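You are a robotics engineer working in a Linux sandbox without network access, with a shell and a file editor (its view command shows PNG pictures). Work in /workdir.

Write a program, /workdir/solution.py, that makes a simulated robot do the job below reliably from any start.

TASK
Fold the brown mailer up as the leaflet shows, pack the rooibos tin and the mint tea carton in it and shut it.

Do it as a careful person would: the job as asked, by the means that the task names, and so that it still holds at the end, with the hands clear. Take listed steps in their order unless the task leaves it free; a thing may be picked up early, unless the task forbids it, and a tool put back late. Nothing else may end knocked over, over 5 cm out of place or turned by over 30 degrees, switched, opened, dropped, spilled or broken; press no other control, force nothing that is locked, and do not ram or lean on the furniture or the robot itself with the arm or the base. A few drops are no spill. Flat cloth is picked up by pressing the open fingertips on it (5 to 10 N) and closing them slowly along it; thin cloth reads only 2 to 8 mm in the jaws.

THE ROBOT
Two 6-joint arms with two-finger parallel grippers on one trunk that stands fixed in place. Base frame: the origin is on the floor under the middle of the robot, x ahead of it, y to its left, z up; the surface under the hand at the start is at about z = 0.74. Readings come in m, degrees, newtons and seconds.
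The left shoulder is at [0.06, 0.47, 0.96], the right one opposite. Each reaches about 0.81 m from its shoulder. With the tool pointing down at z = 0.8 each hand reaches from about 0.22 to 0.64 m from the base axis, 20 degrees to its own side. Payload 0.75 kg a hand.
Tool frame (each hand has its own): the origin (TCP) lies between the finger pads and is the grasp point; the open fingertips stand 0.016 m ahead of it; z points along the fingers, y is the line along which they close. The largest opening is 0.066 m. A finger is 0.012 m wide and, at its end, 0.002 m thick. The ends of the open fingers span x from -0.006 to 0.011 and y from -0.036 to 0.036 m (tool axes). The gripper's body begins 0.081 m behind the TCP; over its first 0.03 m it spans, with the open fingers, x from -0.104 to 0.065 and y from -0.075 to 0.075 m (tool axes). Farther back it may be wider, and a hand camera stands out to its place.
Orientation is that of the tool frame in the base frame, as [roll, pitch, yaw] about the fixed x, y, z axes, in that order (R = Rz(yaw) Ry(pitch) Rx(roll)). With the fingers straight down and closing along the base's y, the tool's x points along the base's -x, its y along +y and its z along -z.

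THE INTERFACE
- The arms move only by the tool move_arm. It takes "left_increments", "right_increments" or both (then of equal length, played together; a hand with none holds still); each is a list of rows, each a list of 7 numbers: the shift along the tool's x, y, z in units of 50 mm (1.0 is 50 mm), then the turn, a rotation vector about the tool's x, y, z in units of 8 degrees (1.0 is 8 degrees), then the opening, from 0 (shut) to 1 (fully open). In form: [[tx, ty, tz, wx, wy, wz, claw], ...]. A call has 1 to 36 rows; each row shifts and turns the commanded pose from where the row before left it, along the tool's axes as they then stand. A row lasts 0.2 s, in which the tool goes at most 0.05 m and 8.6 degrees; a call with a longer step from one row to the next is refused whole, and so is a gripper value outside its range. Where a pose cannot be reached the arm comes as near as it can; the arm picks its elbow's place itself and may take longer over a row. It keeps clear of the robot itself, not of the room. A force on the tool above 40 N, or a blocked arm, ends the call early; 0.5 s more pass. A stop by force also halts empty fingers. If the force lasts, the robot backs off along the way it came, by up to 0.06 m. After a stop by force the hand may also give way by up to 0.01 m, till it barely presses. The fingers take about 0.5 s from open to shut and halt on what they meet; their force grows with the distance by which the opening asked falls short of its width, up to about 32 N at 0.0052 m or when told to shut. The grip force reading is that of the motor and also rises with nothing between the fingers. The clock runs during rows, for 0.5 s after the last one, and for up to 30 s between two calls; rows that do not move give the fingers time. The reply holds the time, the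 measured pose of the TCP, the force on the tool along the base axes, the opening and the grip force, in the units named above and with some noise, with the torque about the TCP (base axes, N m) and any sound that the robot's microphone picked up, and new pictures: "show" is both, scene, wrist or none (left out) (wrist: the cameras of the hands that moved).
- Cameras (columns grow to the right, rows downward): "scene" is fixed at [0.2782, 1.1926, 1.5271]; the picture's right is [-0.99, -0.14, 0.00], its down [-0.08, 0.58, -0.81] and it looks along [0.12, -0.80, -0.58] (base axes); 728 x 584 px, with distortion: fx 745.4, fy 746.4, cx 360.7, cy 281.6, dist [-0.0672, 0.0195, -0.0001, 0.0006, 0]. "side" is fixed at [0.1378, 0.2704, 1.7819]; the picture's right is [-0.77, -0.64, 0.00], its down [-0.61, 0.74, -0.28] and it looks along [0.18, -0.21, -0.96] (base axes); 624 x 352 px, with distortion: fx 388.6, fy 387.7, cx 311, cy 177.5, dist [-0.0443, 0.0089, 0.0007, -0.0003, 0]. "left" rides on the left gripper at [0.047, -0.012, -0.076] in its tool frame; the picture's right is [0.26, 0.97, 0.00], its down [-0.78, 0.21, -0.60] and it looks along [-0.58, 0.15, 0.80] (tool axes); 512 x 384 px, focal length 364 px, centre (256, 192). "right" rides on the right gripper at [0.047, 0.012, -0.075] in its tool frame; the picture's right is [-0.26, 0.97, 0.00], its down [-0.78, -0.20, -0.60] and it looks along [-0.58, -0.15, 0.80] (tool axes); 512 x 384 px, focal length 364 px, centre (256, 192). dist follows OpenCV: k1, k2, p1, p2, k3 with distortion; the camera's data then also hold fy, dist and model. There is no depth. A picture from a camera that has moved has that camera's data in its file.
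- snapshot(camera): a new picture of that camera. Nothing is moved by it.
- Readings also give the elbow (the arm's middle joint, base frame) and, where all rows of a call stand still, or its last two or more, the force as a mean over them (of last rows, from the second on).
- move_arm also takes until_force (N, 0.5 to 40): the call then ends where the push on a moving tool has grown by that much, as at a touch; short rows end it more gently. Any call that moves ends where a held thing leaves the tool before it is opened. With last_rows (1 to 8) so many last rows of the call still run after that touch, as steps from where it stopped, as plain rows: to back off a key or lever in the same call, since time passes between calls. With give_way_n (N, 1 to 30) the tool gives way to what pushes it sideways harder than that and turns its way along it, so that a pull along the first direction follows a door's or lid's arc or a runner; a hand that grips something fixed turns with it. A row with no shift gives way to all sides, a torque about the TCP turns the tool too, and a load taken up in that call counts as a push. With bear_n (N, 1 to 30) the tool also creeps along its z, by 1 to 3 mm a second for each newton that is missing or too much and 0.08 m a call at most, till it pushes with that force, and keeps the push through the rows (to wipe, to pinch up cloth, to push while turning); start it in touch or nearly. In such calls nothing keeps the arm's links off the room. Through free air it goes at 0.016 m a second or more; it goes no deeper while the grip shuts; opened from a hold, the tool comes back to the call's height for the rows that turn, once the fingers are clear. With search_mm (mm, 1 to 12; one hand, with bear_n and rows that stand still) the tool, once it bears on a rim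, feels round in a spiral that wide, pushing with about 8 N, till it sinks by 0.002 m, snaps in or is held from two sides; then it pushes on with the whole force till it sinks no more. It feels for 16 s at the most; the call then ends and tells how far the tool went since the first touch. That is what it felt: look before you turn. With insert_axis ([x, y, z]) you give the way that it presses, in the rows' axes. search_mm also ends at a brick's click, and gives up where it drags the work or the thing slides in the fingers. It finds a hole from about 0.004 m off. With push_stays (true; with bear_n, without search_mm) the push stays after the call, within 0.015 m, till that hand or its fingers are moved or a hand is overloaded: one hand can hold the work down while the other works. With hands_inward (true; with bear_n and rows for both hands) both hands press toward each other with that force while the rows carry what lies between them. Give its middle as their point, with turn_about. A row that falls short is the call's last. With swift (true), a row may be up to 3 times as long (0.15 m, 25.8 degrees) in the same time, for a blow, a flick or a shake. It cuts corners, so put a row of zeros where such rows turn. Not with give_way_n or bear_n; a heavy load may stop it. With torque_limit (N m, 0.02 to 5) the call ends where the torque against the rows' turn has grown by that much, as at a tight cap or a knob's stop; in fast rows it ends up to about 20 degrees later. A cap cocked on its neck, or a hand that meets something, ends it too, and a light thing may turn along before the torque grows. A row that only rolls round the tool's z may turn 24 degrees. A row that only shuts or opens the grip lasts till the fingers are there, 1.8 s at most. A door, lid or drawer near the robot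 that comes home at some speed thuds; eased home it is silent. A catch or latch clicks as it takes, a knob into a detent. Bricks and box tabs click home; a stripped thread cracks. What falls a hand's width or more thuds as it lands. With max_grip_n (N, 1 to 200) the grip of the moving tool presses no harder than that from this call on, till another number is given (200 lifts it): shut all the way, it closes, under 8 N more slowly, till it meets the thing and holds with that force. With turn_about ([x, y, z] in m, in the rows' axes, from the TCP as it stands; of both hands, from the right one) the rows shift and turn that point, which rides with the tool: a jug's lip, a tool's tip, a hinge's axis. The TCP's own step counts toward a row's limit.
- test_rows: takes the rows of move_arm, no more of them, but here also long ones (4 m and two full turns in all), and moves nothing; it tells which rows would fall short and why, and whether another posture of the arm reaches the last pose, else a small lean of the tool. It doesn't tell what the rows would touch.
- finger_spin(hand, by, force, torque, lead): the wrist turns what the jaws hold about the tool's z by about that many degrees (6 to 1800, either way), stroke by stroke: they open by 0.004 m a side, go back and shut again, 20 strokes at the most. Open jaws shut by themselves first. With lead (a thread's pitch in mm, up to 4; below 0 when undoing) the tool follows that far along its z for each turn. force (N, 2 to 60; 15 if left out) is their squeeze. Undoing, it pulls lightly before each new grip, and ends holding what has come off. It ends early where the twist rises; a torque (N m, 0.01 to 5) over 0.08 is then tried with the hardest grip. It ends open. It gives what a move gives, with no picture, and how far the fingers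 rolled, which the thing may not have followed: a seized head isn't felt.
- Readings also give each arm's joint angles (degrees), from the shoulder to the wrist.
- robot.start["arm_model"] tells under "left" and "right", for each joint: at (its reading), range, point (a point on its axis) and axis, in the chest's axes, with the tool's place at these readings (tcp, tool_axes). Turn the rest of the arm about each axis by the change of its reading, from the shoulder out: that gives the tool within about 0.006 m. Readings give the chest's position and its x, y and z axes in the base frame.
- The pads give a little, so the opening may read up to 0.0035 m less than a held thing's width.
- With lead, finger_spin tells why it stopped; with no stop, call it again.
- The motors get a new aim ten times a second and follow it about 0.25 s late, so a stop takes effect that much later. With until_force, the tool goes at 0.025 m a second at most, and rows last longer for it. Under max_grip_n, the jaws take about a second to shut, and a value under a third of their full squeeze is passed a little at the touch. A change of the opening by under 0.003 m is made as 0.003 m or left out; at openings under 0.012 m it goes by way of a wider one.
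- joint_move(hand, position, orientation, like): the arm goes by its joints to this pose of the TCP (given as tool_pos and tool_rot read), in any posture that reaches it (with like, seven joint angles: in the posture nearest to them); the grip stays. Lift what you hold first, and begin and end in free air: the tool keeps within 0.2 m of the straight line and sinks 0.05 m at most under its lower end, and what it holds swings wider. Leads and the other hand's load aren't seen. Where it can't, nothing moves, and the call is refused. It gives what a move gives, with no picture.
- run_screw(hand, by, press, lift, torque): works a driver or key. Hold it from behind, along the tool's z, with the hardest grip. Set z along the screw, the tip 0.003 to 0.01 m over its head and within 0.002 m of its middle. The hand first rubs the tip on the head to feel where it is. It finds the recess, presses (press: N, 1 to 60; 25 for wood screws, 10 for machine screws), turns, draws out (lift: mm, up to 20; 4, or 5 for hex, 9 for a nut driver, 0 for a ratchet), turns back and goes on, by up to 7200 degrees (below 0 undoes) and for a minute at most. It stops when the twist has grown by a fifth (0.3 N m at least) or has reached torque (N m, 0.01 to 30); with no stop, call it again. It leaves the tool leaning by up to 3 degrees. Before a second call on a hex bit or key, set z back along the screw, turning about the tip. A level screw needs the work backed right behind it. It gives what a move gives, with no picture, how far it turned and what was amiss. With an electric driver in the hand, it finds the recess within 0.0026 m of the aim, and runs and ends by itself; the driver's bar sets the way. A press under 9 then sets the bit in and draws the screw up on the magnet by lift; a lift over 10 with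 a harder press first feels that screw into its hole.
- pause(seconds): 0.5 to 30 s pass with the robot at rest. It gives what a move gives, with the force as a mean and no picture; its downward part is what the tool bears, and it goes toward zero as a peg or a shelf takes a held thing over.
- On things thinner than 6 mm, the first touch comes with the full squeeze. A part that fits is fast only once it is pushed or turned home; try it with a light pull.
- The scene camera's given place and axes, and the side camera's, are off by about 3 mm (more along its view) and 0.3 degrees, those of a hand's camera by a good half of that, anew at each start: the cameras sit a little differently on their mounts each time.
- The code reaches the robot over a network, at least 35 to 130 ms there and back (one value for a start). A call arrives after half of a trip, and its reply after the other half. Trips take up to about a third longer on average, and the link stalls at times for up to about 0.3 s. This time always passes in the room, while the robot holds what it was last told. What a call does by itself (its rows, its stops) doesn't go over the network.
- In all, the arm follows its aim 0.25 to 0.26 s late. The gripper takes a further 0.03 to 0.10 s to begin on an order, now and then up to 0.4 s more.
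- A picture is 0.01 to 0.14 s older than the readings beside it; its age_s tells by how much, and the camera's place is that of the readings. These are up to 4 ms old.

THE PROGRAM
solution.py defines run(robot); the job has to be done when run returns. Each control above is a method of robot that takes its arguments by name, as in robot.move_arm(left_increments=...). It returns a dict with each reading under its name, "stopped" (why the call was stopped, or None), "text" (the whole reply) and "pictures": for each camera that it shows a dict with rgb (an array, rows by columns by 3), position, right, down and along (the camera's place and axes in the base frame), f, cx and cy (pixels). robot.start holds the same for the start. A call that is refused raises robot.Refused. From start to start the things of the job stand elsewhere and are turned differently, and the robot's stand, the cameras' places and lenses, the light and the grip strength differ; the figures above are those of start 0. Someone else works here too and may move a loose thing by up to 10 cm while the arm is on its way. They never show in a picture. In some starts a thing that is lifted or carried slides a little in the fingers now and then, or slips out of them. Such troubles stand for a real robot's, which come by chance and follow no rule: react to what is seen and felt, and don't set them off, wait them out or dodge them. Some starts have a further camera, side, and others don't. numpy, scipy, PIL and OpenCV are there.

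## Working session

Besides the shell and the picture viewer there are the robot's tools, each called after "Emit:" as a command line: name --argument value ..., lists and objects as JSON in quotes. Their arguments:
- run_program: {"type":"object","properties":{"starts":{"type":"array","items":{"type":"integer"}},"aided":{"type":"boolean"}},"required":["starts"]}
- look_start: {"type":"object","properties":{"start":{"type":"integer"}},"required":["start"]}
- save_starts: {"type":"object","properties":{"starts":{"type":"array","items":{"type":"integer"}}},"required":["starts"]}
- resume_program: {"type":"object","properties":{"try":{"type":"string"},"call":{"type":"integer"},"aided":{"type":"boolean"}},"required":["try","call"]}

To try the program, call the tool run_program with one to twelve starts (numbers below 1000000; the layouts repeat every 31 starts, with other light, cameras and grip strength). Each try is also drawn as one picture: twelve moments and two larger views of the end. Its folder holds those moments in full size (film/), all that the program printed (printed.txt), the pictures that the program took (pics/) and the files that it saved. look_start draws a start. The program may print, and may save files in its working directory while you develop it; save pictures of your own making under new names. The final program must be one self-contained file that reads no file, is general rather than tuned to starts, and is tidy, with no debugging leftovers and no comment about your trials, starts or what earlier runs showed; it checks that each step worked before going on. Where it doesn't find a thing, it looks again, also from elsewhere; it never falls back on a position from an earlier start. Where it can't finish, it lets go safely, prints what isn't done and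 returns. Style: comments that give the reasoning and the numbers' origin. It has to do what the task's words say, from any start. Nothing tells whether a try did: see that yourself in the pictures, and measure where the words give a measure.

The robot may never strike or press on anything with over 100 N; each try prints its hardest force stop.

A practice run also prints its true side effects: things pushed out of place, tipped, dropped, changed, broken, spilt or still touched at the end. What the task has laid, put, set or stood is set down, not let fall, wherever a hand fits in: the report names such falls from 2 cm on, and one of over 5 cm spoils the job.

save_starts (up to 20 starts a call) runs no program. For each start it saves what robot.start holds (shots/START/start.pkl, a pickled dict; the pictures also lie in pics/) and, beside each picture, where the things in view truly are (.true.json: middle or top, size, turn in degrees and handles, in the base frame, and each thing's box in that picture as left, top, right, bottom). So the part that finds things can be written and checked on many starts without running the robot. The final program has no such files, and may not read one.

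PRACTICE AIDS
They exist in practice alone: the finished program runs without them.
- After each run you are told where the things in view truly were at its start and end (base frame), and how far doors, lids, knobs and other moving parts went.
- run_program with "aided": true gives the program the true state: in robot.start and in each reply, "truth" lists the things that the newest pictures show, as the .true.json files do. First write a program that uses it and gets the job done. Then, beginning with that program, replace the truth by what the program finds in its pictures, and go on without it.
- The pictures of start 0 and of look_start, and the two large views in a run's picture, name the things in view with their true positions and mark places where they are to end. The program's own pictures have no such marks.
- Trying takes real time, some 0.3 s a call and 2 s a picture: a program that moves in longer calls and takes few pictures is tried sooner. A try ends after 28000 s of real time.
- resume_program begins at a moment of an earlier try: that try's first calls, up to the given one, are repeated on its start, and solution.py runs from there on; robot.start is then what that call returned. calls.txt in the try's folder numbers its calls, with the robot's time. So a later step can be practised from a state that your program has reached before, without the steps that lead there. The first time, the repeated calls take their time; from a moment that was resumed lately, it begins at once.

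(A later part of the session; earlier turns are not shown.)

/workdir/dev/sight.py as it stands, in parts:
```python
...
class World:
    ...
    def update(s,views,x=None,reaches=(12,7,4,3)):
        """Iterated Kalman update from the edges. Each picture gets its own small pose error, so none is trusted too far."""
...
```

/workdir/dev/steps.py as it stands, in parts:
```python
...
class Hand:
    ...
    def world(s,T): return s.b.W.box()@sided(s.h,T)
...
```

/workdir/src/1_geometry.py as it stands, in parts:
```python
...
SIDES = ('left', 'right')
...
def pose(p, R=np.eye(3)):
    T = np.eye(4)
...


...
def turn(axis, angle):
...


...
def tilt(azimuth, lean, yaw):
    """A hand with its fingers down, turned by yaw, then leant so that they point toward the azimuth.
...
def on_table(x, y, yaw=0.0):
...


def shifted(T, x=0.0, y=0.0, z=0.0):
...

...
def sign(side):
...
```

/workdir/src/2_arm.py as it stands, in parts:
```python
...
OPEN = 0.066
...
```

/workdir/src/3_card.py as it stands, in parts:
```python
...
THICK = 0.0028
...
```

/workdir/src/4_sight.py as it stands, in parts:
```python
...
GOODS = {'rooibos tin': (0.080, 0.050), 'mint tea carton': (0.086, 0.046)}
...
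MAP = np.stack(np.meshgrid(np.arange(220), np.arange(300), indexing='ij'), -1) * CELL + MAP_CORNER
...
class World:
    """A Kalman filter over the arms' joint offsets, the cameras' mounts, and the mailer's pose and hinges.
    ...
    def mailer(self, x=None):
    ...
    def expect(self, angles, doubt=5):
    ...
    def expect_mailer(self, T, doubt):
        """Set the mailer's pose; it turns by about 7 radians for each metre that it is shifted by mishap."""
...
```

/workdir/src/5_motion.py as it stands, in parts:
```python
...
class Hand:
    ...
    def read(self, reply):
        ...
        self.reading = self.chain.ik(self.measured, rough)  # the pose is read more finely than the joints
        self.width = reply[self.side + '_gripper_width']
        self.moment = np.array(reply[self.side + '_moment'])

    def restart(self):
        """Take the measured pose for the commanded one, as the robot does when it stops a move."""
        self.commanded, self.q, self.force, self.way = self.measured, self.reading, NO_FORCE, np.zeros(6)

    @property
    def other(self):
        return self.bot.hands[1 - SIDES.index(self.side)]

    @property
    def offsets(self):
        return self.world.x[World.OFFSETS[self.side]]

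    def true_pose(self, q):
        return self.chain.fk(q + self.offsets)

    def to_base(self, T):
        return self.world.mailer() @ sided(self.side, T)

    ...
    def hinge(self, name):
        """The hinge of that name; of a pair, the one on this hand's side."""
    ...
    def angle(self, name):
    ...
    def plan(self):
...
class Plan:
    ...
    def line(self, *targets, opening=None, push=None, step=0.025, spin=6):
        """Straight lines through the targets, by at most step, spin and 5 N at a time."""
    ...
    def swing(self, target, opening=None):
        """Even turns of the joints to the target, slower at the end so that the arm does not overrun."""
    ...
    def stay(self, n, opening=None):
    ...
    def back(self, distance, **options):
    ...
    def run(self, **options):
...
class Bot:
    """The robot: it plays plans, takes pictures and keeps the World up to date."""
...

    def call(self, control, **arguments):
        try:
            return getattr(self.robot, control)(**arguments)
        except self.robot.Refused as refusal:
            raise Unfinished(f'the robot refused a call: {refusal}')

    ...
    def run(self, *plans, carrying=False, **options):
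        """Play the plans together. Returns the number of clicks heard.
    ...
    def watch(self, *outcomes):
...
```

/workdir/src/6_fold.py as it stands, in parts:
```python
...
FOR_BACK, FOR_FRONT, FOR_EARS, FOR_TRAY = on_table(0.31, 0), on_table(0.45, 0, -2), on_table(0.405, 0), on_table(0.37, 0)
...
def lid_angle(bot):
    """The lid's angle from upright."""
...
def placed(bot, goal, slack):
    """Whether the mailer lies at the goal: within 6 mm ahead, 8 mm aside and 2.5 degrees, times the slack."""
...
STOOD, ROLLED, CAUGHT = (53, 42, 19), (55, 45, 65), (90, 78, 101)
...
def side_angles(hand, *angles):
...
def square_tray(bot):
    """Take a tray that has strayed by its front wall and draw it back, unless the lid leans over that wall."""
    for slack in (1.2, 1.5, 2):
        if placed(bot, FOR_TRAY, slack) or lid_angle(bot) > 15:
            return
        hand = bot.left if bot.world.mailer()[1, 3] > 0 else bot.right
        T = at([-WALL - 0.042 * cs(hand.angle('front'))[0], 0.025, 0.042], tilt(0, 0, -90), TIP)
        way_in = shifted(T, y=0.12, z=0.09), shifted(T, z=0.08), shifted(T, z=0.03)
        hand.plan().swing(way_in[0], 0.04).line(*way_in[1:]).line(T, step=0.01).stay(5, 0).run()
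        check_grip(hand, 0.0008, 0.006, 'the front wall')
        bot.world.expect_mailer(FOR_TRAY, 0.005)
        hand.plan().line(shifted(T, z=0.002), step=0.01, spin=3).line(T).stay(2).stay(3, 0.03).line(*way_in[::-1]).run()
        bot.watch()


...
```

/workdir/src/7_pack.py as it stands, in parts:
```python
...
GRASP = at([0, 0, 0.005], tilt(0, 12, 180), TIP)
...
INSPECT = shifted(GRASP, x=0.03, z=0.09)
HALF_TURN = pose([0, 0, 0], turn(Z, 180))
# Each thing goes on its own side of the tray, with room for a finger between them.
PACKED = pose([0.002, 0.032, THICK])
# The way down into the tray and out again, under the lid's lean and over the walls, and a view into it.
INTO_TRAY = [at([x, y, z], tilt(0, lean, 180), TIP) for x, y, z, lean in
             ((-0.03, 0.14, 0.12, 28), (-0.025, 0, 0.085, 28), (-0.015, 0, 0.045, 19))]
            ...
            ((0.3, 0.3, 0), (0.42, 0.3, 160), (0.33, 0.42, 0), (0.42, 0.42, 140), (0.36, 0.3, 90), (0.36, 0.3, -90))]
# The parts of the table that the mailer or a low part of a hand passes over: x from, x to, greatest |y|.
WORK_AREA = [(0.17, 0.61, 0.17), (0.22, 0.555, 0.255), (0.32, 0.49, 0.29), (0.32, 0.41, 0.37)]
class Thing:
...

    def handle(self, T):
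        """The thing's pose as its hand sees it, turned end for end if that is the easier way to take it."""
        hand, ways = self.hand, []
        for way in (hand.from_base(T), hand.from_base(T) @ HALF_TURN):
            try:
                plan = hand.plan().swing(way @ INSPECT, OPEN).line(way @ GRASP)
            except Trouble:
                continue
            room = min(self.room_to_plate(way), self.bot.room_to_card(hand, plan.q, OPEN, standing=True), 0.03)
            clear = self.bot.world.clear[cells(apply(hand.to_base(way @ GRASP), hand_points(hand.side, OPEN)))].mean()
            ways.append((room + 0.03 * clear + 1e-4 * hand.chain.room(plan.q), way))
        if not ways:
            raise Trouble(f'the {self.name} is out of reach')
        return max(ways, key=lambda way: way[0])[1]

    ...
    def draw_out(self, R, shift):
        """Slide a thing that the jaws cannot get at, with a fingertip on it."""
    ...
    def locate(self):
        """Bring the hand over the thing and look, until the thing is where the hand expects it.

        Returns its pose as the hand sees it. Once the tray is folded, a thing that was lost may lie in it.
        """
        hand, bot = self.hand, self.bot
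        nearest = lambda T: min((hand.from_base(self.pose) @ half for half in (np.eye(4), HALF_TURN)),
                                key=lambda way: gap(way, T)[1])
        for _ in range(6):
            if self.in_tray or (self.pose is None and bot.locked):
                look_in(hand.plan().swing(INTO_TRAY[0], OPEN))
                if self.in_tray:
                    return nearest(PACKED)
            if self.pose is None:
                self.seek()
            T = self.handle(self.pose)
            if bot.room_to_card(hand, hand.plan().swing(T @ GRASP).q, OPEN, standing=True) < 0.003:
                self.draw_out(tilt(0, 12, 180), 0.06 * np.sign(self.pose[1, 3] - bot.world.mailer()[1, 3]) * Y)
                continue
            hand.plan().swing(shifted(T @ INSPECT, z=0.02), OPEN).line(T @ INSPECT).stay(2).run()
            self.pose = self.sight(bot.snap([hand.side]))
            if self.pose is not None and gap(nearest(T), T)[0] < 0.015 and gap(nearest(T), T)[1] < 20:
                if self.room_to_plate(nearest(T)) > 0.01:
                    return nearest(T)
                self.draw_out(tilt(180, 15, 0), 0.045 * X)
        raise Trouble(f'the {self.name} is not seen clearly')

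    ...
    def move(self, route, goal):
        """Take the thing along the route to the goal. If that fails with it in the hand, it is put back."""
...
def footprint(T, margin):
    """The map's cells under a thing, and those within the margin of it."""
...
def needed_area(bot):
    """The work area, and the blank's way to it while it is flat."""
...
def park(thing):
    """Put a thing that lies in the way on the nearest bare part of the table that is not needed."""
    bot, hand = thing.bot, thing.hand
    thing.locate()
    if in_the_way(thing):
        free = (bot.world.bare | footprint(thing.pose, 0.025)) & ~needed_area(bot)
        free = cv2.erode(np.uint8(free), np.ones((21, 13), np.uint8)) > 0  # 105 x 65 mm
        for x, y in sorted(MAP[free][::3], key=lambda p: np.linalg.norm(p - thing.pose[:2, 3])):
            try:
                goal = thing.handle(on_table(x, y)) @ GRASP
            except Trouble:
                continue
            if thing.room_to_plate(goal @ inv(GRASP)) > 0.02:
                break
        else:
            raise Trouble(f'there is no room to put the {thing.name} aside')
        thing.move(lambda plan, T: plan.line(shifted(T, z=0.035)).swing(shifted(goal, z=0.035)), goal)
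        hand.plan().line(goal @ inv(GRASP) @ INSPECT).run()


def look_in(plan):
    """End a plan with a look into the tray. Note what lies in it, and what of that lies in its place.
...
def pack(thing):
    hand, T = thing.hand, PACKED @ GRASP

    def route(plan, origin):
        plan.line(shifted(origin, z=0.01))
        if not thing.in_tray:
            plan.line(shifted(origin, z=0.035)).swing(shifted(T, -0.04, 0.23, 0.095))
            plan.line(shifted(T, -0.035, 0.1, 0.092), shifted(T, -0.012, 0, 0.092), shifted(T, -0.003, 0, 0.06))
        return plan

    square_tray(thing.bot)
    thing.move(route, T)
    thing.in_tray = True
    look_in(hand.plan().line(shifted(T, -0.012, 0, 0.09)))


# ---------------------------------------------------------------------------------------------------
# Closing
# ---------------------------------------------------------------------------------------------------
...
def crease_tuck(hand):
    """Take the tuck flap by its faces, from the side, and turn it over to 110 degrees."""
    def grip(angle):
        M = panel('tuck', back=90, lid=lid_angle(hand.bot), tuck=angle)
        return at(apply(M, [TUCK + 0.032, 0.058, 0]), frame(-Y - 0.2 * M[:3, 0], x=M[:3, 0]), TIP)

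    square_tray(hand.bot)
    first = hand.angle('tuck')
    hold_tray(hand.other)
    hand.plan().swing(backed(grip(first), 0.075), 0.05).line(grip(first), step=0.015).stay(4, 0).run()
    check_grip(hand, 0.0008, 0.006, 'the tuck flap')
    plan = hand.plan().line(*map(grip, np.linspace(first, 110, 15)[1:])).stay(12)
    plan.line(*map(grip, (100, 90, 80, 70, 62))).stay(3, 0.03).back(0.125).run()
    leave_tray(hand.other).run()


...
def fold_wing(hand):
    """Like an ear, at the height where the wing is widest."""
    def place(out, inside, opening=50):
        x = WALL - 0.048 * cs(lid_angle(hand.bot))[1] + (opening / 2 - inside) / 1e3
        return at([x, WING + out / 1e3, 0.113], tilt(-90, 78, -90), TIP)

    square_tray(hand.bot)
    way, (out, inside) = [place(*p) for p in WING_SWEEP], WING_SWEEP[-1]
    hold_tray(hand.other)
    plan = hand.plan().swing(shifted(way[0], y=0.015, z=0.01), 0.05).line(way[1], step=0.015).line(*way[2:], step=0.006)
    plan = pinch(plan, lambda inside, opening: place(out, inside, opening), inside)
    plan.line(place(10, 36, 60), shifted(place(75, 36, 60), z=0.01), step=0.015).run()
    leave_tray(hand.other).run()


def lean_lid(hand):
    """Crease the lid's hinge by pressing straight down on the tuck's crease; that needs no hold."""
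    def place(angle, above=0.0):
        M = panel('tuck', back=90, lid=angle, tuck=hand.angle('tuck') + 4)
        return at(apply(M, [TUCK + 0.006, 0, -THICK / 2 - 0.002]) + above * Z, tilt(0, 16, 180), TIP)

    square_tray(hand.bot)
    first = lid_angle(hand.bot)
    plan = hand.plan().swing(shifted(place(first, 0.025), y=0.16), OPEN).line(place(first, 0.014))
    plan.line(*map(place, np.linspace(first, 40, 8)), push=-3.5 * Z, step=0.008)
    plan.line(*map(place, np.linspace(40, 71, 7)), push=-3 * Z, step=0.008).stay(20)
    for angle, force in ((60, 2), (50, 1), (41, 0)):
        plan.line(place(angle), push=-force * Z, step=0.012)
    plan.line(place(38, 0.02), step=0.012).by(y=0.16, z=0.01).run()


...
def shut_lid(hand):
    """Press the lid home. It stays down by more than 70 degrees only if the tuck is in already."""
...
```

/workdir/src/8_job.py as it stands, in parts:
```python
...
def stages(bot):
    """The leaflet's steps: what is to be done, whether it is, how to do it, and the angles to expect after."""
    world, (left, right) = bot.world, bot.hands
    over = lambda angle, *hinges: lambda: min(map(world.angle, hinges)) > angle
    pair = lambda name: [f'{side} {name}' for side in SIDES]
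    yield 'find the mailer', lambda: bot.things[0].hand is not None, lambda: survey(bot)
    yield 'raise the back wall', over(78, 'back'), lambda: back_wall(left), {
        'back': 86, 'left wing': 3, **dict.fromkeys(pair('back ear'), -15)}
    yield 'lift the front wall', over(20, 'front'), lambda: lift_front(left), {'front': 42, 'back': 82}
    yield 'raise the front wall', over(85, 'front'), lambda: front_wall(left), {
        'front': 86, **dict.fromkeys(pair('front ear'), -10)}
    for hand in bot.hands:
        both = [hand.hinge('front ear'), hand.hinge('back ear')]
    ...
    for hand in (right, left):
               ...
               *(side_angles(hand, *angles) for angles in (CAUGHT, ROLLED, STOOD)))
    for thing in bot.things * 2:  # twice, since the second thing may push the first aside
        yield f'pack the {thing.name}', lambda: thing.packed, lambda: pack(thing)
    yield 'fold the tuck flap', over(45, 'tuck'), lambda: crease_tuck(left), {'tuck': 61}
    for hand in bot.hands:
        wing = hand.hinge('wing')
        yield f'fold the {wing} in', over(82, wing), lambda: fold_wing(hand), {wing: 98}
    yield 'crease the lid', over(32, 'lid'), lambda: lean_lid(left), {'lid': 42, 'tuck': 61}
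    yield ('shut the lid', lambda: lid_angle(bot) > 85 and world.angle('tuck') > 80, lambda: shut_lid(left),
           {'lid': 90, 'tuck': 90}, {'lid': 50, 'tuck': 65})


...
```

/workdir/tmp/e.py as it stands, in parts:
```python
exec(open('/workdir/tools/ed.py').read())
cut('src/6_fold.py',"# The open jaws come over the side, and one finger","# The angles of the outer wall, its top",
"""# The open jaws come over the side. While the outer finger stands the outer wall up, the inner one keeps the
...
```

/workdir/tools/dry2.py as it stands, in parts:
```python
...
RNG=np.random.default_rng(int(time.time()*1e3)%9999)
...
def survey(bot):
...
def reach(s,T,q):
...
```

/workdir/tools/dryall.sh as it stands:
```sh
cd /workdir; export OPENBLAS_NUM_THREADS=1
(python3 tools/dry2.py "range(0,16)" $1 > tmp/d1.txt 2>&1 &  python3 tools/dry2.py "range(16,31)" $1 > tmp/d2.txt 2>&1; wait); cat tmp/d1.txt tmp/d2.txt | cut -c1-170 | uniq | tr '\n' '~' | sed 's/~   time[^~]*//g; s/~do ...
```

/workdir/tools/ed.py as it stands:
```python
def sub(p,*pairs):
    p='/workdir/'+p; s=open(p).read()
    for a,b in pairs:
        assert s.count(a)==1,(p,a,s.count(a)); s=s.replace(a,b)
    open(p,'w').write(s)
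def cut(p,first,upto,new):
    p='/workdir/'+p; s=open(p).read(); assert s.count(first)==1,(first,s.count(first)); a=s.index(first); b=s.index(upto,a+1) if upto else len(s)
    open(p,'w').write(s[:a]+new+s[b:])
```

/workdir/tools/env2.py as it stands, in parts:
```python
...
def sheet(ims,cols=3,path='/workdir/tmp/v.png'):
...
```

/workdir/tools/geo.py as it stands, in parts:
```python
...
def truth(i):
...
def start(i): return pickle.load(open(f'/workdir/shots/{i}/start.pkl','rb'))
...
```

```bash
cd /workdir && grep -h -E "shut_lid.*lid=|^done|^not done" runs/08[67]_start{19,24}/out.txt | cut -c1-150; cat tools/dry2.py
```

```text
#331 curl_tuck<shut_lid l -23 8 165 w45.1 r 96 128 80 w65.9 | lid=41
#333 curl_tuck<shut_lid l -24 8 147 w39.6 r 71 9 53 e 0 -1 3 w65.9 | rooi(383 32 3 0) mint(370 -31 3 0) box(382 -1 0) tuck=73 lid=46
#334 curl_tuck<shut_lid l -29 7 141 w37.0 r 70 9 53 e -1 -1 4 w65.9 | tuck=86 lid=49
#335 curl_tuck<shut_lid l -34 6 131 w31.8 r 70 9 54 e -1 -0 5 w65.9 | tuck=102 lid=54
#336 curl_tuck<shut_lid l -38 7 122 w31.8 r 71 9 55 e -1 -1 5 w65.9 | tuck=108 lid=59
#337 curl_tuck<shut_lid l -42 8 110 w31.4 r 71 9 56 e -1 -1 6 w65.9 | box(383 0 -2) lid=62
#338 curl_tuck<shut_lid l -47 9 98 w31.4 r 71 9 56 e -1 -1 6 w65.9 | lid=68
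#339 curl_tuck<shut_lid l -57 -2 97 w50.0 r 77 6 63 e 6 -4 14 w65.9 | mint(364 -35 3 -3) box(376 -4 -3) tuck=102 lid=72
#340 shut_lid l -58 -4 126 w49.6 | rooi(381 28 3 -3) box(377 -6 -3) back=89 tuck=94 lid=84
not done, with all that follows it: shut the lid (it has not held after five tries)
#324 curl_tuck<shut_lid l -20 10 168 w45.0 r 101 131 82 e 4 1 2 w65.9 | lid=40
#326 curl_tuck<shut_lid l -24 9 151 e 1 1 4 w42.2 r 73 11 48 w65.9 | rooi(389 31 3 -179) mint(373 -39 3 0) box(385 -3 0) tuck=68 lid=44
#327 curl_tuck<shut_lid l -28 8 142 e 0 1 4 w36.9 r 73 11 49 w65.9 | tuck=88 lid=47
#328 curl_tuck<shut_lid l -33 7 133 e -0 1 5 w34.1 r 73 11 50 w65.8 | tuck=100 lid=51
#329 curl_tuck<shut_lid l -40 7 118 w31.5 r 73 12 50 w65.9 | tuck=107 lid=58
#330 curl_tuck<shut_lid l -43 7 110 w31.4 r 73 12 50 w65.8 | tuck=111 lid=63
#331 curl_tuck<shut_lid l -48 8 98 w31.8 r 73 12 50 w65.8 | tuck=109 lid=68
#332 curl_tuck<shut_lid l -57 -0 99 w49.9 r 79 9 59 e 8 -1 9 w65.9 | rooi(383 27 3 -178) mint(369 -45 3 1) box(380 -7 0) tuck=102 lid=71
#333 shut_lid l -57 -2 127 e 3 1 2 w49.8 | back=89 tuck=94 lid=84
not done, with all that follows it: shut the lid (it has not held after five tries)
# dry run of src against a perfect fake robot. usage: dry2.py starts [v]
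exec(open('/workdir/tools/env2.py').read())
import inspect
VERB='v' in sys.argv; LIM=.014 if 'c' in sys.argv else .003; SW=np.full(MAP.shape[:2],1.); CUR={}
def tag():
    return '/'.join(f'{f.function}:{f.lineno}' for f in inspect.stack()[2:5] if f.function not in ('run','attempt','<lambda>','<module>','frun'))
def frun(s,*plans,carrying=False,**kw):
    c=s.clearance(plans); t=tag()
    if c<-.002: raise Trouble(f'collide {t} {c*1e3:.0f}')
    CUR['time']+=.2*max(len(p.steps) for p in plans)+.7
    for p in plans:
        h=p.hand; Q=np.degrees([x[0] for x in p.steps]); jump=np.abs(np.diff(np.vstack([np.degrees(h.q),Q]),axis=0)).max(); room=min(h.chain.room(x[0]) for x in p.steps)
        card=min(s.room_to_card(h,q,w,True) for q,w,_ in p.steps) if VERB else 1
        if not any(k in t for k in ('take','carry','set_down','park','locate','move:','draw_out')):
            for q,w,_ in p.steps:
                P=apply(h.true_pose(q),hand_points(h.side,w)); np.minimum.at(SW,cells(P),P[:,2]-TABLE)
        h.commands(p.steps); h.reading=h.q.copy(); h.width=max(h.opening,.008); h.measured=h.chain.fk(h.q); h.moment=np.zeros(3)
        P=[apply(h.true_pose(q),hand_points(h.side,w)) for q,w,_ in p.steps]; pl=min(map(distance_to_plate,P)); tb=min(x[:BODY_POINTS,2].min() for x in P)-TABLE
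        J=np.degrees([np.minimum(x[0]-h.chain.limits[:,0],h.chain.limits[:,1]-x[0]) for x in p.steps]).min(0).argmin()
        if VERB or c<LIM or jump>16 or room<LIM*700: print(f'plate {pl*1e3:.0f} table {tb*1e3:.0f} j{J}','   ',t,h.side[0],len(p.steps),'q',*Q[-1].round().astype(int),'|q5| %.0f jump %.0f room %.0f clr %.0f card %.0f'%(np.abs(Q[:,4]).min(),jump,room,c*1e3,min(card,1)*1e3))
    return 2
Bot.run=frun; Bot.snap=lambda s,c:[]
RNG=np.random.default_rng(int(time.time()*1e3)%9999)
def flook(s,*o,cameras=None):
    s.world.expect(o[0] if o else {}); CUR['pics']+=3
    if 'r' in sys.argv and cameras is None:
        for x in (FOR_BACK,FOR_FRONT,FOR_EARS,FOR_TRAY):
            if placed(s,x,1.5) and not any(t.in_tray for t in s.things):
                k=1.19 if max(abs(h.angle('outer')) for h in s.hands)>15 else .99; u=RNG.choice([-1,1],3)*k*[.006,.008,2.5]
                s.world.expect_mailer(x@pose([u[0],u[1],0],turn(Z,u[2])),.001); break
    if 'm' in sys.argv and o and RNG.random()<.3:
        a=RNG.uniform(0,7); T=s.world.mailer(); x=np.clip(T[0,3]+.1*np.cos(a),.29,.5); s.world.expect_mailer(on_table(x,T[1,3]+.1*np.sin(a),RNG.uniform(-15,15)),.001); print('  moved',list(o[0])[0],s.world.x[36:39].round(2))
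Bot.look=flook; Thing.follow=lambda s,v:None; check_grip=lambda *a:None
Thing.sight=lambda s,views,floor=TABLE: s.pose if s.pose is not None else CUR[s.name]
_find=World.find_blank; World.find_blank=lambda s,v:_find(s,v) if v else None
_look=World.look; World.look=lambda s,v,*a:True if not v else _look(s,v,*a)
_survey=survey
def survey(bot):
    try: _survey(bot)
    except Trouble as e:
        if 'clearly' not in str(e): raise
    bot.world.map_table([bot.view(n,p) for n,p in bot.robot.start['pictures'].items()])
    if 'r' in sys.argv:
        for side in SIDES: bot.world.x[World.OFFSETS[side]]=np.radians(RNG.uniform(-1,1,6)*[2,1.1,1.1,4.5,4.5,4.5])
    for t,h in zip(bot.things,bot.hands): t.hand=h; t.pose=CUR[t.name]
    if not VERB: bot.world.bare=cv2.morphologyEx(np.uint8(bot.world.bare),cv2.MORPH_CLOSE,np.ones((3,3)))>0
_sd=Thing.set_down
def sd(s,T): _sd(s,T); CUR[s.name]=s.pose; print('  ',s.name,'->',s.pose[:2,3].round(3),round(np.degrees(np.arctan2(s.pose[1,0],s.pose[0,0])))) if s.bot.world.angle('back')<10 else 0
Thing.set_down=sd
_do=Thing.draw_out
def do(s,*a): _do(s,*a); CUR[s.name]=s.pose; print('  ',s.name,'drawn')
Thing.draw_out=do
_reach=Plan.reaching
def reach(s,T,q):
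    try: return _reach(s,T,q)
    except Trouble as e: raise Trouble(f'{e} {tag()} box {s.hand.world.x[36:39].round(3)} q {np.degrees(q-s.hand.offsets).round()}')
Plan.reaching=reach
if len(sys.argv)>1:
  for k in eval(sys.argv[1]):
    T=truth(k); print('start',k); CUR.update(time=0,pics=0)
    for n in GOODS: CUR[n]=on_table(*T[n]['centre'][:2],T[n]['yaw'])
    class R: start=start(k); Refused=KeyError
    run(R); print('   time',round(CUR['time']),'pics',CUR['pics'],flush=True)
  np.save('/workdir/tmp/swept.npy',SW)
```

```bash
cd /workdir && cat > tmp/tol.py <<'E'
import sys; sys.argv=sys.argv[:1]
exec(open('/workdir/tools/dry2.py').read())
LIM=-1
square_tray=lambda b:None
def test(k,x,y,yaw):
    class R: start=start(k); Refused=KeyError
    bot=Bot(R); CUR.update(time=0,pics=0); w=bot.world
    w.expect_mailer(on_table(x,y,yaw),.001)
    A={'front':90,'back':90}
    for h in bot.hands: A.update({**side_angles(h,*CAUGHT),h.hinge('front ear'):90,h.hinge('back ear'):90})
    w.expect(A); 
    for side in SIDES: w.x[World.OFFSETS[side]]=np.radians(RNG.uniform(-1,1,6)*[2,1.1,1.1,4.5,4.5,4.5])
    bad=''
    for name,f,o in (('t',lambda:crease_tuck(bot.left),{'tuck':61}),('l',lambda:fold_wing(bot.left),{'left wing':98}),('r',lambda:fold_wing(bot.right),{'right wing':98}),('L',lambda:lean_lid(bot.left),{'lid':42}),('S',lambda:shut_lid(bot.left),{})):
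        try: bot.watch(); f()
        except Trouble as e: bad+=name
        w.expect(o)
    return bad
import io,contextlib
for y,yaw in ((0,0),(.02,5),(.02,-5),(-.02,5),(-.02,-5)):
    row=[]
    for x in (.34,.35,.36,.37,.38,.39,.40,.41):
        with contextlib.redirect_stdout(io.StringIO()): row.append('/'.join(test(k,x,y,yaw) or '.' for k in (0,7)))
    print(y,yaw,*[f'{r:8}' for r in row],flush=True)
E
python3 tmp/tol.py
```

```text
0 0 ./.      ./.      ./.      ./.      ./.      ./.      ./.      L/L     
0.02 5 ./.      ./.      ./.      ./.      ./.      S/S      S/S      S/S     
0.02 -5 ./.      ./.      ./.      ./.      ./.      ./.      ./.      ./.     
-0.02 5 ./.      ./.      ./.      ./.      L/L      L/L      L/L      LS/L    
-0.02 -5 ./.      ./.      ./.      ./.      L/L      L/L      L/L      L/L     
```

```bash
cd /workdir && python3 - <<'E'
import sys; sys.path.insert(0,'tools')
from ed import *
sub('src/6_fold.py',
('''    """Take a tray that has strayed by its front wall and draw it back, unless the lid leans over that wall."""
    for slack in (1.2, 1.5, 2):
        if placed(bot, FOR_TRAY, slack) or lid_angle(bot) > 15:
            return
        hand = bot.left if bot.world.mailer()[1, 3] > 0 else bot.right
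''','''    """Take a tray that has strayed by its front wall and draw it back. The lid must still be straight."""
    for slack in (1.2, 1.5, 2):
        if placed(bot, FOR_TRAY, slack):
            return
        hand = bot.nearer
'''))
sub('src/5_motion.py',
('''    def call(self, control, **arguments):''','''    @property
    def nearer(self):
        """The hand on the side that the mailer has strayed to."""
        return self.left if self.world.mailer()[1, 3] > 0 else self.right

    def call(self, control, **arguments):'''))
sub('src/7_pack.py',
('''# Each thing goes on its own side of the tray, with room for a finger between them.
PACKED = pose([0.002, 0.032, THICK])''','''# Each thing goes on its own side of the tray, with room for a finger between them and for the tuck in front.
PACKED = pose([0.004, 0.032, THICK])'''),
("plan = hand.plan().swing(way @ INSPECT, OPEN).line(way @ GRASP)","plan = self.approach(way).line(way @ GRASP)"),
("            hand.plan().swing(shifted(T @ INSPECT, z=0.02), OPEN).line(T @ INSPECT).stay(2).run()\n","            self.approach(T).stay(2).run()\n"),
('''    def handle(self, T):''','''    def approach(self, T):
        return self.hand.plan().swing(shifted(T @ INSPECT, z=0.02), OPEN).line(T @ INSPECT)

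    def handle(self, T):'''),
('''    """Put a thing that lies in the way on the nearest bare part of the table that is not needed."""''',
'''    """Put a thing that lies in the way on the nearest part of the table that is bare, not needed, and well
    within reach."""'''),
('''            try:
                goal = thing.handle(on_table(x, y)) @ GRASP
''','''            try:
                thing.handle(on_table(x + 0.06, y))
                goal = thing.handle(on_table(x, y)) @ GRASP
'''),
('''    square_tray(thing.bot)
    thing.move(route, T)
    thing.in_tray = True
    look_in(hand.plan().line(shifted(T, -0.012, 0, 0.09)))
''','''    square_tray(thing.bot)
    if thing.in_tray:
        look_in(hand.plan().swing(INTO_TRAY[0], OPEN))
    if not thing.packed:
        thing.move(route, T)
        thing.in_tray = True
        look_in(hand.plan().line(shifted(T, -0.012, 0, 0.09)))
'''),
("    square_tray(hand.bot)\n    first = hand.angle('tuck')","    first = hand.angle('tuck')"),
("    square_tray(hand.bot)\n    way, (out","    way, (out"),
("    square_tray(hand.bot)\n    first = lid_angle","    first = lid_angle"))
sub('src/8_job.py',
('''    for thing in bot.things * 2:  # twice, since the second thing may push the first aside
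        yield f'pack the {thing.name}', lambda: thing.packed, lambda: pack(thing)
''','''    for thing in bot.things * 3:  # in rounds, since packing one thing or squaring the tray may shift the other
        yield f'pack the {thing.name}', lambda: thing.packed and placed(bot, FOR_TRAY, 1.5), lambda: pack(thing)
'''),
("lambda: lean_lid(left)","lambda: lean_lid(bot.nearer)"),
('''    yield ('shut the lid', lambda: lid_angle(bot) > 85 and world.angle('tuck') > 80, lambda: shut_lid(left),
''','''    yield ('shut the lid', lambda: lid_angle(bot) > 88 and world.angle('tuck') > 72, lambda: shut_lid(bot.nearer.other),
'''))
E
sed -i "s/lambda:lean_lid(bot.left)/lambda:lean_lid(bot.nearer)/; s/lambda:shut_lid(bot.left)/lambda:shut_lid(bot.nearer.other)/; s/for y,yaw in ((0,0),/for y,yaw in ((0.001,4),(0.001,-4),/" tmp/tol.py; python3 tmp/tol.py; sh tools/dryall.sh
```

```text
0.001 4 ./.      ./.      ./.      ./.      ./.      ./.      ./.      L/L     
0.001 -4 ./.      ./.      ./.      ./.      ./.      ./.      ./.      LS/LS   
0.02 5 ./.      ./.      ./.      ./.      ./.      ./.      ./.      ./.     
0.02 -5 ./.      ./.      ./.      ./.      ./.      ./.      ./.      S/.     
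-0.02 5 ./.      ./.      ./.      ./.      ./.      ./.      ./.      ./S     
-0.02 -5 ./.      ./.      ./.      ./.      ./.      ./.      ./.      ./.     
start 0 mint -> [ 0.265 -0.285] -180 OK
start 1 tin -> [0.26  0.285] 180 OK
start 2 tin -> [0.35 0.4 ] 0 mint -> [ 0.54  -0.285] 0 OK
start 3 tin -> [0.49 0.32] 180 OK
start 4 tin -> [0.48 0.32] 180 OK
start 5 tin -> [0.265 0.295] 180 OK
start 6 tin -> [0.37 0.4 ] 180 mint -> [ 0.265 -0.315] -180 OK
start 7 tin -> [0.245 0.285] 180 mint drawn mint -> [ 0.255 -0.32 ] -180 OK
start 8 mint -> [ 0.265 -0.32 ] -180 tin drawn OK
start 9 tin -> [0.46  0.345] 180 mint -> [ 0.46 -0.32] -180 OK
start 10 tin -> [0.265 0.29 ] 180 mint -> [ 0.34 -0.41] -180 OK
start 11 mint -> [ 0.46 -0.32] -180 OK
start 12 tin -> [0.54 0.29] 0 OK
start 13 tin -> [0.375 0.4  ] 0 mint -> [ 0.46  -0.325] -180 OK
start 14 mint -> [ 0.395 -0.4  ] -180 OK
start 15 tin -> [0.475 0.32 ] 0 OK
start 16 tin -> [0.46  0.325] 180 OK
start 17 tin -> [0.265 0.295] 180 mint -> [ 0.46  -0.325] -180 OK
start 18 tin -> [0.38 0.4 ] 180 mint -> [ 0.46  -0.325] -180 OK
start 19 tin -> [0.265 0.285] 180 OK
start 20 mint -> [ 0.26  -0.285] -180 OK
start 21 tin -> [0.265 0.29 ] 180 mint -> [ 0.46 -0.33] -180 OK
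start 22 tin -> [0.465 0.325] 180 OK
start 23 tin -> [0.54  0.285] 180 mint -> [ 0.265 -0.295] -180 OK
start 24 mint -> [ 0.335 -0.405] -180 OK
start 25 mint -> [ 0.265 -0.315] -180 OK
start 26
trouble: there is no room to put the rooibos tin aside OK
start 27 tin -> [0.265 0.32 ] 180 mint -> [ 0.475 -0.32 ] 0 OK
start 28 tin -> [0.38 0.4 ] 180 mint -> [ 0.48 -0.32] -180 OK
start 29 tin -> [0.3 0.4] 180 mint -> [ 0.26  -0.285] -180 OK
start 30 tin -> [0.54  0.285] 0 OK
```

```bash
cd /workdir && python3 tools/dry2.py "[26]" | head; cat > tmp/parkmap.py <<'E'
import sys; K=eval(sys.argv[1]); sys.argv=sys.argv[:1]
exec(open('/workdir/tools/dry2.py').read())
ims=[]
for k in K:
    T=truth(k); CUR.update(time=0,pics=0)
    for n in GOODS: CUR[n]=on_table(*T[n]['centre'][:2],T[n]['yaw'])
    class R: start=start(k); Refused=KeyError
    bot=Bot(R); survey(bot); im=np.zeros((*MAP.shape[:2],3),np.uint8)
    im[bot.world.bare]=(60,110,60); im[needed_area(bot)]+=np.uint8((0,0,110))
    for t in bot.things: im[footprint(t.pose,0)]=(255,255,255)
    for t in bot.things:
        free=(bot.world.bare|footprint(t.pose,.025))&~needed_area(bot); free=cv2.erode(np.uint8(free),np.ones((21,13),np.uint8))>0
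        for i,j in np.argwhere(free):
            if (i+j)%2 or i%2 or (MAP[i,j,1]>0)!=(t.hand.side=='left') or not .15<MAP[i,j,0]<.7 or abs(MAP[i,j,1])>.5: continue
            try: t.handle(on_table(*MAP[i,j])); im[i,j]=(0,255,255); t.handle(on_table(MAP[i,j,0]+.06,MAP[i,j,1])); im[i,j]=(255,255,0)
            except Trouble: pass
    ims.append(cv2.resize(im[40:190,30:270][::-1,::-1],None,fx=3,fy=3,interpolation=cv2.INTER_NEAREST))
sheet(ims,2)
E
python3 tmp/parkmap.py "[26,12,23,30]"; python3 - <<'E'
exec(open('/workdir/tools/env2.py').read())
from geo import truth
for k in range(31):
    T=truth(k); print(k,[np.round(T[n]['centre'][:2],2).tolist() for n in GOODS],end='; ')
E
```

```text
start 26
trouble: there is no room to put the rooibos tin aside
trouble: there is no room to put the rooibos tin aside
trouble: there is no room to put the rooibos tin aside
trouble: there is no room to put the rooibos tin aside
trouble: there is no room to put the rooibos tin aside
trouble: there is no room to put the rooibos tin aside
trouble: there is no room to put the rooibos tin aside
done: the mailer is folded, packed and shut
   time 372 pics 48
0 [[0.33, 0.43], [0.33, -0.24]]; 1 [[0.28, 0.24], [0.47, -0.33]]; 2 [[0.36, 0.34], [0.5, -0.29]]; 3 [[0.4, 0.17], [0.39, -0.42]]; 4 [[0.48, 0.32], [0.25, -0.31]]; 5 [[0.39, 0.29], [0.46, -0.34]]; 6 [[0.37, 0.35], [0.29, -0.32]]; 7 [[0.23, 0.25], [0.24, -0.29]]; 8 [[0.24, 0.31], [0.34, -0.29]]; 9 [[0.41, 0.34], [0.44, -0.3]]; 10 [[0.34, 0.25], [0.34, -0.38]]; 11 [[0.33, 0.46], [0.4, -0.23]]; 12 [[0.48, 0.13], [0.32, -0.42]]; 13 [[0.38, 0.35], [0.38, -0.29]]; 14 [[0.25, 0.35], [0.38, -0.34]]; 15 [[0.42, 0.18], [0.45, -0.42]]; 16 [[0.4, 0.26], [0.44, -0.48]]; 17 [[0.35, 0.27], [0.42, -0.3]]; 18 [[0.38, 0.31], [0.4, -0.29]]; 19 [[0.31, 0.14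], [0.46, -0.42]]; 20 [[0.44, 0.44], [0.39, -0.22]]; 21 [[0.34, 0.25], [0.46, -0.33]]; 22 [[0.45, 0.31], [0.44, -0.44]]; 23 [[0.51, 0.27], [0.28, -0.29]]; 24 [[0.24, 0.39], [0.34, -0.41]]; 25 [[0.4, 0.47], [0.33, -0.32]]; 26 [[0.3, 0.19], [0.54, -0.44]]; 27 [[0.29, 0.31], [0.48, -0.26]]; 28 [[0.35, 0.36], [0.44, -0.24]]; 29 [[0.3, 0.39], [0.33, -0.23]]; 30 [[0.32, 0.26], [0.47, -0.4]]; 
```

View /workdir/tmp/v.png

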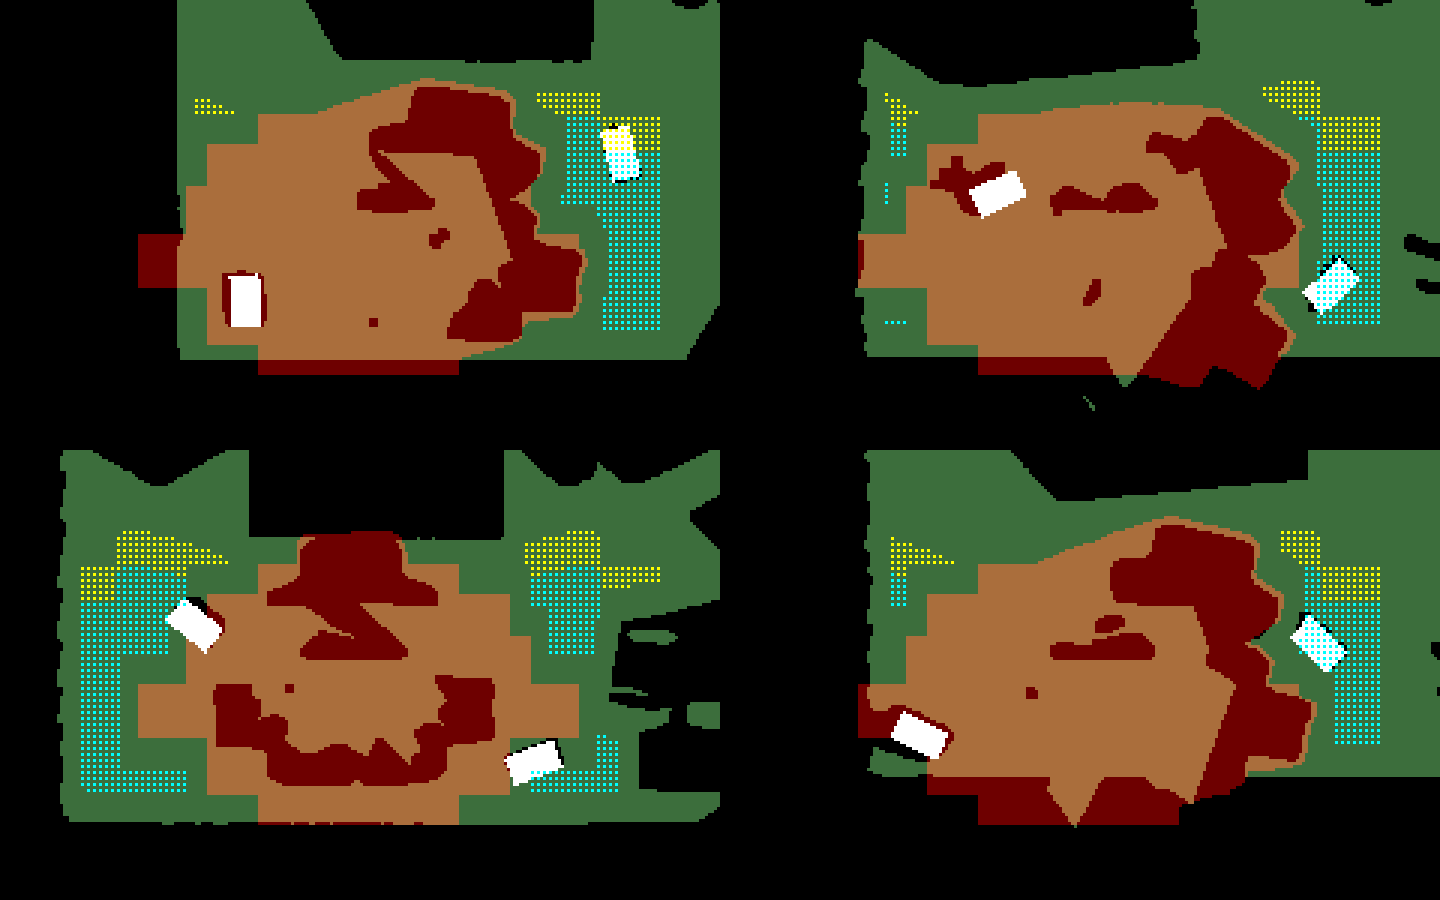

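```bash
cd /workdir && python3 - <<'E'
import sys; sys.path.insert(0,'tools')
from ed import *
sub('src/7_pack.py',
('''    """Put a thing that lies in the way on the nearest part of the table that is bare, not needed, and well
    within reach."""''','''    """Put a thing that lies in the way on a bare part of the table that is not needed: near where it is,
    and if possible within 0.5 m of the shoulder, where the hand can take it at any turn."""'''),
('''                thing.handle(on_table(x + 0.06, y))
''',''),
('''        for x, y in sorted(MAP[free][::3], key=lambda p: np.linalg.norm(p - thing.pose[:2, 3])):
''','''        places = MAP[free][::3]
        way, reach = (np.linalg.norm(places - p[:2], axis=1) for p in (thing.pose[:, 3], hand.chain.points[0]))
        for x, y in places[np.argsort(way + 5 * np.maximum(reach - 0.5, 0))]:
'''),
('''            T = self.handle(self.pose)
            if bot.room''','''            try:
                T = self.handle(self.pose)
            except Trouble:
                self.draw_out(*(FROM_AFAR if self.pose[0, 3] > 0.4 else FROM_PLATE))
                continue
            if bot.room'''),
("self.draw_out(tilt(180, 15, 0), 0.045 * X)","self.draw_out(*FROM_PLATE)"),
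('''# The parts of the table that''','''# The hand's turn and the shift that draw a thing out of the robot's shadow, or into the arm's reach.
FROM_PLATE, FROM_AFAR = (tilt(180, 15, 0), 0.045 * X), (tilt(0, 27, 90), -0.07 * X)
# The parts of the table that'''))
sub('src/7_pack.py',("out of the robot's shadow, or into","away from the robot's plate, or into"))
E
sh tools/dryall.sh | grep -E "26|12|23|30|trouble"; cat > tmp/far.py <<'E'
import sys; sys.argv=sys.argv[:1]
exec(open('/workdir/tools/dry2.py').read())
import io,contextlib
LIM=-1
k=0; T=truth(k); CUR.update(time=0,pics=0)
for n in GOODS: CUR[n]=on_table(*T[n]['centre'][:2],T[n]['yaw'])
class R: start=start(k); Refused=KeyError
bot=Bot(R); survey(bot); w=bot.world; w.expect_mailer(FOR_TRAY,.001); A={'front':90,'back':90}
for h in bot.hands: A.update({**side_angles(h,*CAUGHT),h.hinge('front ear'):90,h.hinge('back ear'):90})
w.expect(A)
for t in bot.things:
  print(t.name)
  for x in np.arange(.68,.16,-.04):
    row=''
    for y in np.arange(.56,.0,-.05):
        cell=''
        for yaw in (0,45,90,135):
            t.pose=CUR[t.name]=on_table(x,y*sign(t.hand.side),yaw); f=io.StringIO()
            with contextlib.redirect_stdout(f):
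                try: bot.watch(); t.locate(); cell+='.d2345'[f.getvalue().count('drawn')]
                except Trouble as e: cell+='X'
        row+=cell+' '
    print('%.2f'%x,row,flush=True)
E
timeout 550 python3 tmp/far.py
```

```text
start 0 mint -> [ 0.265 -0.285] -180 OK
start 1 tin -> [0.26  0.285] 180 OK
start 5 tin -> [0.265 0.295] 180 OK
start 6 tin -> [0.37 0.4 ] 180 mint -> [ 0.265 -0.315] -180 OK
start 8 mint -> [ 0.265 -0.32 ] -180 tin drawn OK
start 10 tin -> [0.265 0.29 ] 180 mint -> [ 0.34 -0.41] -180 OK
start 12 tin -> [0.48 0.32] 180 OK
start 17 tin -> [0.265 0.295] 180 mint -> [ 0.46  -0.325] -180 OK
start 19 tin -> [0.265 0.285] 180 OK
start 20 mint -> [ 0.26  -0.285] -180 OK
start 21 tin -> [0.265 0.29 ] 180 mint -> [ 0.46 -0.33] -180 OK
start 23 tin -> [0.515 0.32 ] 0 mint -> [ 0.265 -0.295] -180 OK
start 25 mint -> [ 0.265 -0.315] -180 OK
start 26 tin -> [0.61  0.265] 0 OK
start 27 tin -> [0.265 0.32 ] 180 mint -> [ 0.475 -0.32 ] 0 OK
start 29 tin -> [0.3 0.4] 180 mint -> [ 0.26  -0.285] -180 OK
start 30 tin -> [0.54 0.3 ] 0 OK
rooibos tin
0.68 dddd 2ddd 2ddd 2ddd dddd dddd dddd d22d XXXX XXXX XXXX XXXX 
0.64 .... d... d... d... .... ..d. dddd dddd 2ddd XXXX XXXX XXXX 
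0.60 .... .... .... .... .... .... .... .... 2ddd 22d2 XXXX XXXX 
0.56 .... .... .... .... .... .... .... .... d... 2d2X 2534 XXXX 
0.52 .... .... .... .... .... .... .... .... d..d d..d 333X 4X4X 
0.48 .... .... .... .... .... .... .... .... ...d ..dX dd2X 4444 
0.44 .... .... .... .... .... .... .... .... dd.d 22dd 232X 333X 
0.40 .... .... .... .... .... .... .... .... dddd d222 2233 3334 
0.36 .... .... .... .... .... .... .... ...d dd.2 .2d2 d223 .334 
0.32 .... .... .... .... .... .... .... ...d d..2 2dd. 22.d 3... 
0.28 .... .... .... .... .... .... .... .... d... 2dd. 32dd 4322 
0.24 .ddd .ddd .ddd .ddd .ddd .ddd .ddd .ddd .ddd .22d .3d2 .4d3 
0.20 d222 d222 d222 d222 d222 d222 d222 d222 d222 d332 d433 d524 
mint tea carton
0.68 dddd 2ddd 2ddd 2ddd dddd dddd dddd dd22 XXXX XXXX XXXX XXXX 
0.64 .... d... d... d... .... ..d. dddd dddd 2ddd XXXX XXXX XXXX 
0.60 .... .... .... .... .... .... .... .... 2ddd 22d2 XXXX XXXX 
0.56 .... .... .... .... .... .... .... .... d... 242d 2435 XXXX 
0.52 .... .... .... .... .... .... .... .... dd.. dd.. 3533 4X4X 
0.48 .... .... .... .... .... .... .... .... .d.. .3d. d42d 4444 
0.44 .... .... .... .... .... .... .... .... dd.d 2dd2 2423 3533 
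0.40 .... .... .... .... .... .... .... .... dddd d222 2332 3433 
0.36 .... .... .... .... .... .... .... .d.. d2.d .2d2 d322 .433 
0.32 .... .... .... .... .... .... .... .d.. d2.. 2.dd 2d.2 3... 
0.28 .... .... .... .... .... .... .... .... d... 2.dd 3dd2 4223 
0.24 .ddd .ddd .ddd .ddd .ddd .ddd .ddd .ddd .ddd .d22 .2d3 .3d4 
0.20 d222 d222 d222 d222 d222 d222 d222 d222 d222 d233 d334 d425 
```

```bash
cd /workdir && python3 tools/build.py resume=091_start119:226
```

```text
(no output)
```

Emit:
resume_program --try "runs/091_start119" --call 226 --aided true

```text
start 119: the program ran to its end; ended at 871 s after 93 calls; force stops 0; side effects: none; picture: runs/092_start119/film.png
truly, at the start (base frame, m): brown mailer middle [0.36, -0.132, 0.741], turned -98.0 degrees; rooibos tin middle [0.296, 0.188, 0.749], turned 3.0 degrees; brown mailer inside top [0.364, -0.132, 0.743], turned -98.0 degrees; mint tea carton middle [0.542, -0.437, 0.749], turned -166.0 degrees; brown mailer right back ear middle [0.429, -0.263, 0.741], turned to 0.0 degrees (shut 90.0, open 0.0); brown mailer right wall top middle [0.337, -0.295, 0.741], turned to 0.0 degrees (shut 90.0, open 0.0); brown mailer right outer wall middle [0.341, -0.26, 0.741], turned to -0.0 degrees (shut 90.0, open 0.0); brown mailer right inner wall middle [0.332, -0.329, 0.741], turned to 0.0 degrees (shut 90.0, open 0.0); brown mailer right lid wing middle [0.517, -0.265, 0.741], turned to 0.0 degrees (shut 90.0, open 0.0); brown mailer right front ear middle [0.257, -0.238, 0.741], turned to -0.0 degrees (shut 90.0, open 0.0); brown mailer back wall middle [0.447, -0.144, 0.741], turned to -0.0 degrees (shut 90.0, open 0.0); brown mailer left front ear middle [0.291, -0.001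, 0.741], turned to -0.0 degrees (shut 90.0, open 0.0); brown mailer left outer wall middle [0.378, -0.003, 0.741], turned to -0.0 degrees (shut 90.0, open 0.0); brown mailer left wall top middle [0.383, 0.032, 0.741], turned to 0.0 degrees (shut 90.0, open 0.0); brown mailer lid middle [0.532, -0.156, 0.741], turned to -0.0 degrees (shut 90.0, open 0.0); brown mailer left inner wall middle [0.387, 0.066, 0.741], turned to 0.0 degrees (shut 90.0, open 0.0)
truly, at the end (base frame, m): brown mailer middle [0.378, -0.001, 0.741], turned -89.0 degrees; rooibos tin middle [0.381, 0.035, 0.752], turned -180.0 degrees; brown mailer inside top [0.382, -0.001, 0.743], turned -89.0 degrees; mint tea carton middle [0.388, -0.039, 0.752], turned 1.0 degrees; brown mailer left wall top middle [0.377, 0.094, 0.805], turned to 81.6 degrees (shut 90.0, open 0.0); brown mailer right wall top middle [0.379, -0.096, 0.805], turned to 80.1 degrees (shut 90.0, open 0.0); brown mailer left outer wall middle [0.377, 0.097, 0.773], turned to 89.6 degrees (shut 90.0, open 0.0); brown mailer right outer wall middle [0.379, -0.1, 0.773], turned to 89.6 degrees (shut 90.0, open 0.0); brown mailer left inner wall middle [0.378, 0.09, 0.775], turned to 97.7 degrees (shut 90.0, open 0.0); brown mailer left back ear middle [0.408, 0.094, 0.771], turned to 89.5 degrees (shut 90.0, open 0.0); brown mailer left front ear middle [0.346, 0.094, 0.772], turned to 89.5 degrees (shut 90.0, open 0.0); brown mailer right inner wall middle [0.379, -0.092, 0.775], turned to 99.1 degrees (shut 90.0, open 0.0); brown mailer left lid wing middle [0.379, 0.083, 0.779], turned to 98.4 degrees (shut 90.0, open 0.0); brown mailer right front ear middle [0.348, -0.096, 0.772], turned to 89.5 degrees (shut 90.0, open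 0.0); brown mailer right back ear middle [0.41, -0.096, 0.771], turned to 89.5 degrees (shut 90.0, open 0.0); brown mailer right lid wing middle [0.38, -0.085, 0.779], turned to 98.3 degrees (shut 90.0, open 0.0)
truly, parts that move: brown mailer right back ear turns from 90 (shut) to 0 (open) degrees: 0 at the start, -11.2 to 172 on the way, 89.5 at the end; brown mailer right wall top turns from 90 (shut) to 0 (open) degrees: 0 at the start, -0.2 to 92.1 on the way, 80.1 at the end; brown mailer right outer wall turns from 90 (shut) to 0 (open) degrees: -0 at the start, -0.1 to 91.8 on the way, 89.6 at the end; brown mailer right inner wall turns from 90 (shut) to 0 (open) degrees: 0 at the start, -0.1 to 113.6 on the way, 99.1 at the end; brown mailer right lid wing turns from 90 (shut) to 0 (open) degrees: 0 at the start, -0.1 to 172 on the way, 98.3 at the end; brown mailer right front ear turns from 90 (shut) to 0 (open) degrees: -0 at the start, -23.6 to 172 on the way, 89.5 at the end; brown mailer back wall turns from 90 (shut) to 0 (open) degrees: -0 at the start, -0.1 to 146 on the way, 90.9 at the end; brown mailer left front ear turns from 90 (shut) to 0 (open) degrees: -0 at the start, -23.6 to 172 on the way, 89.5 at the end
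```

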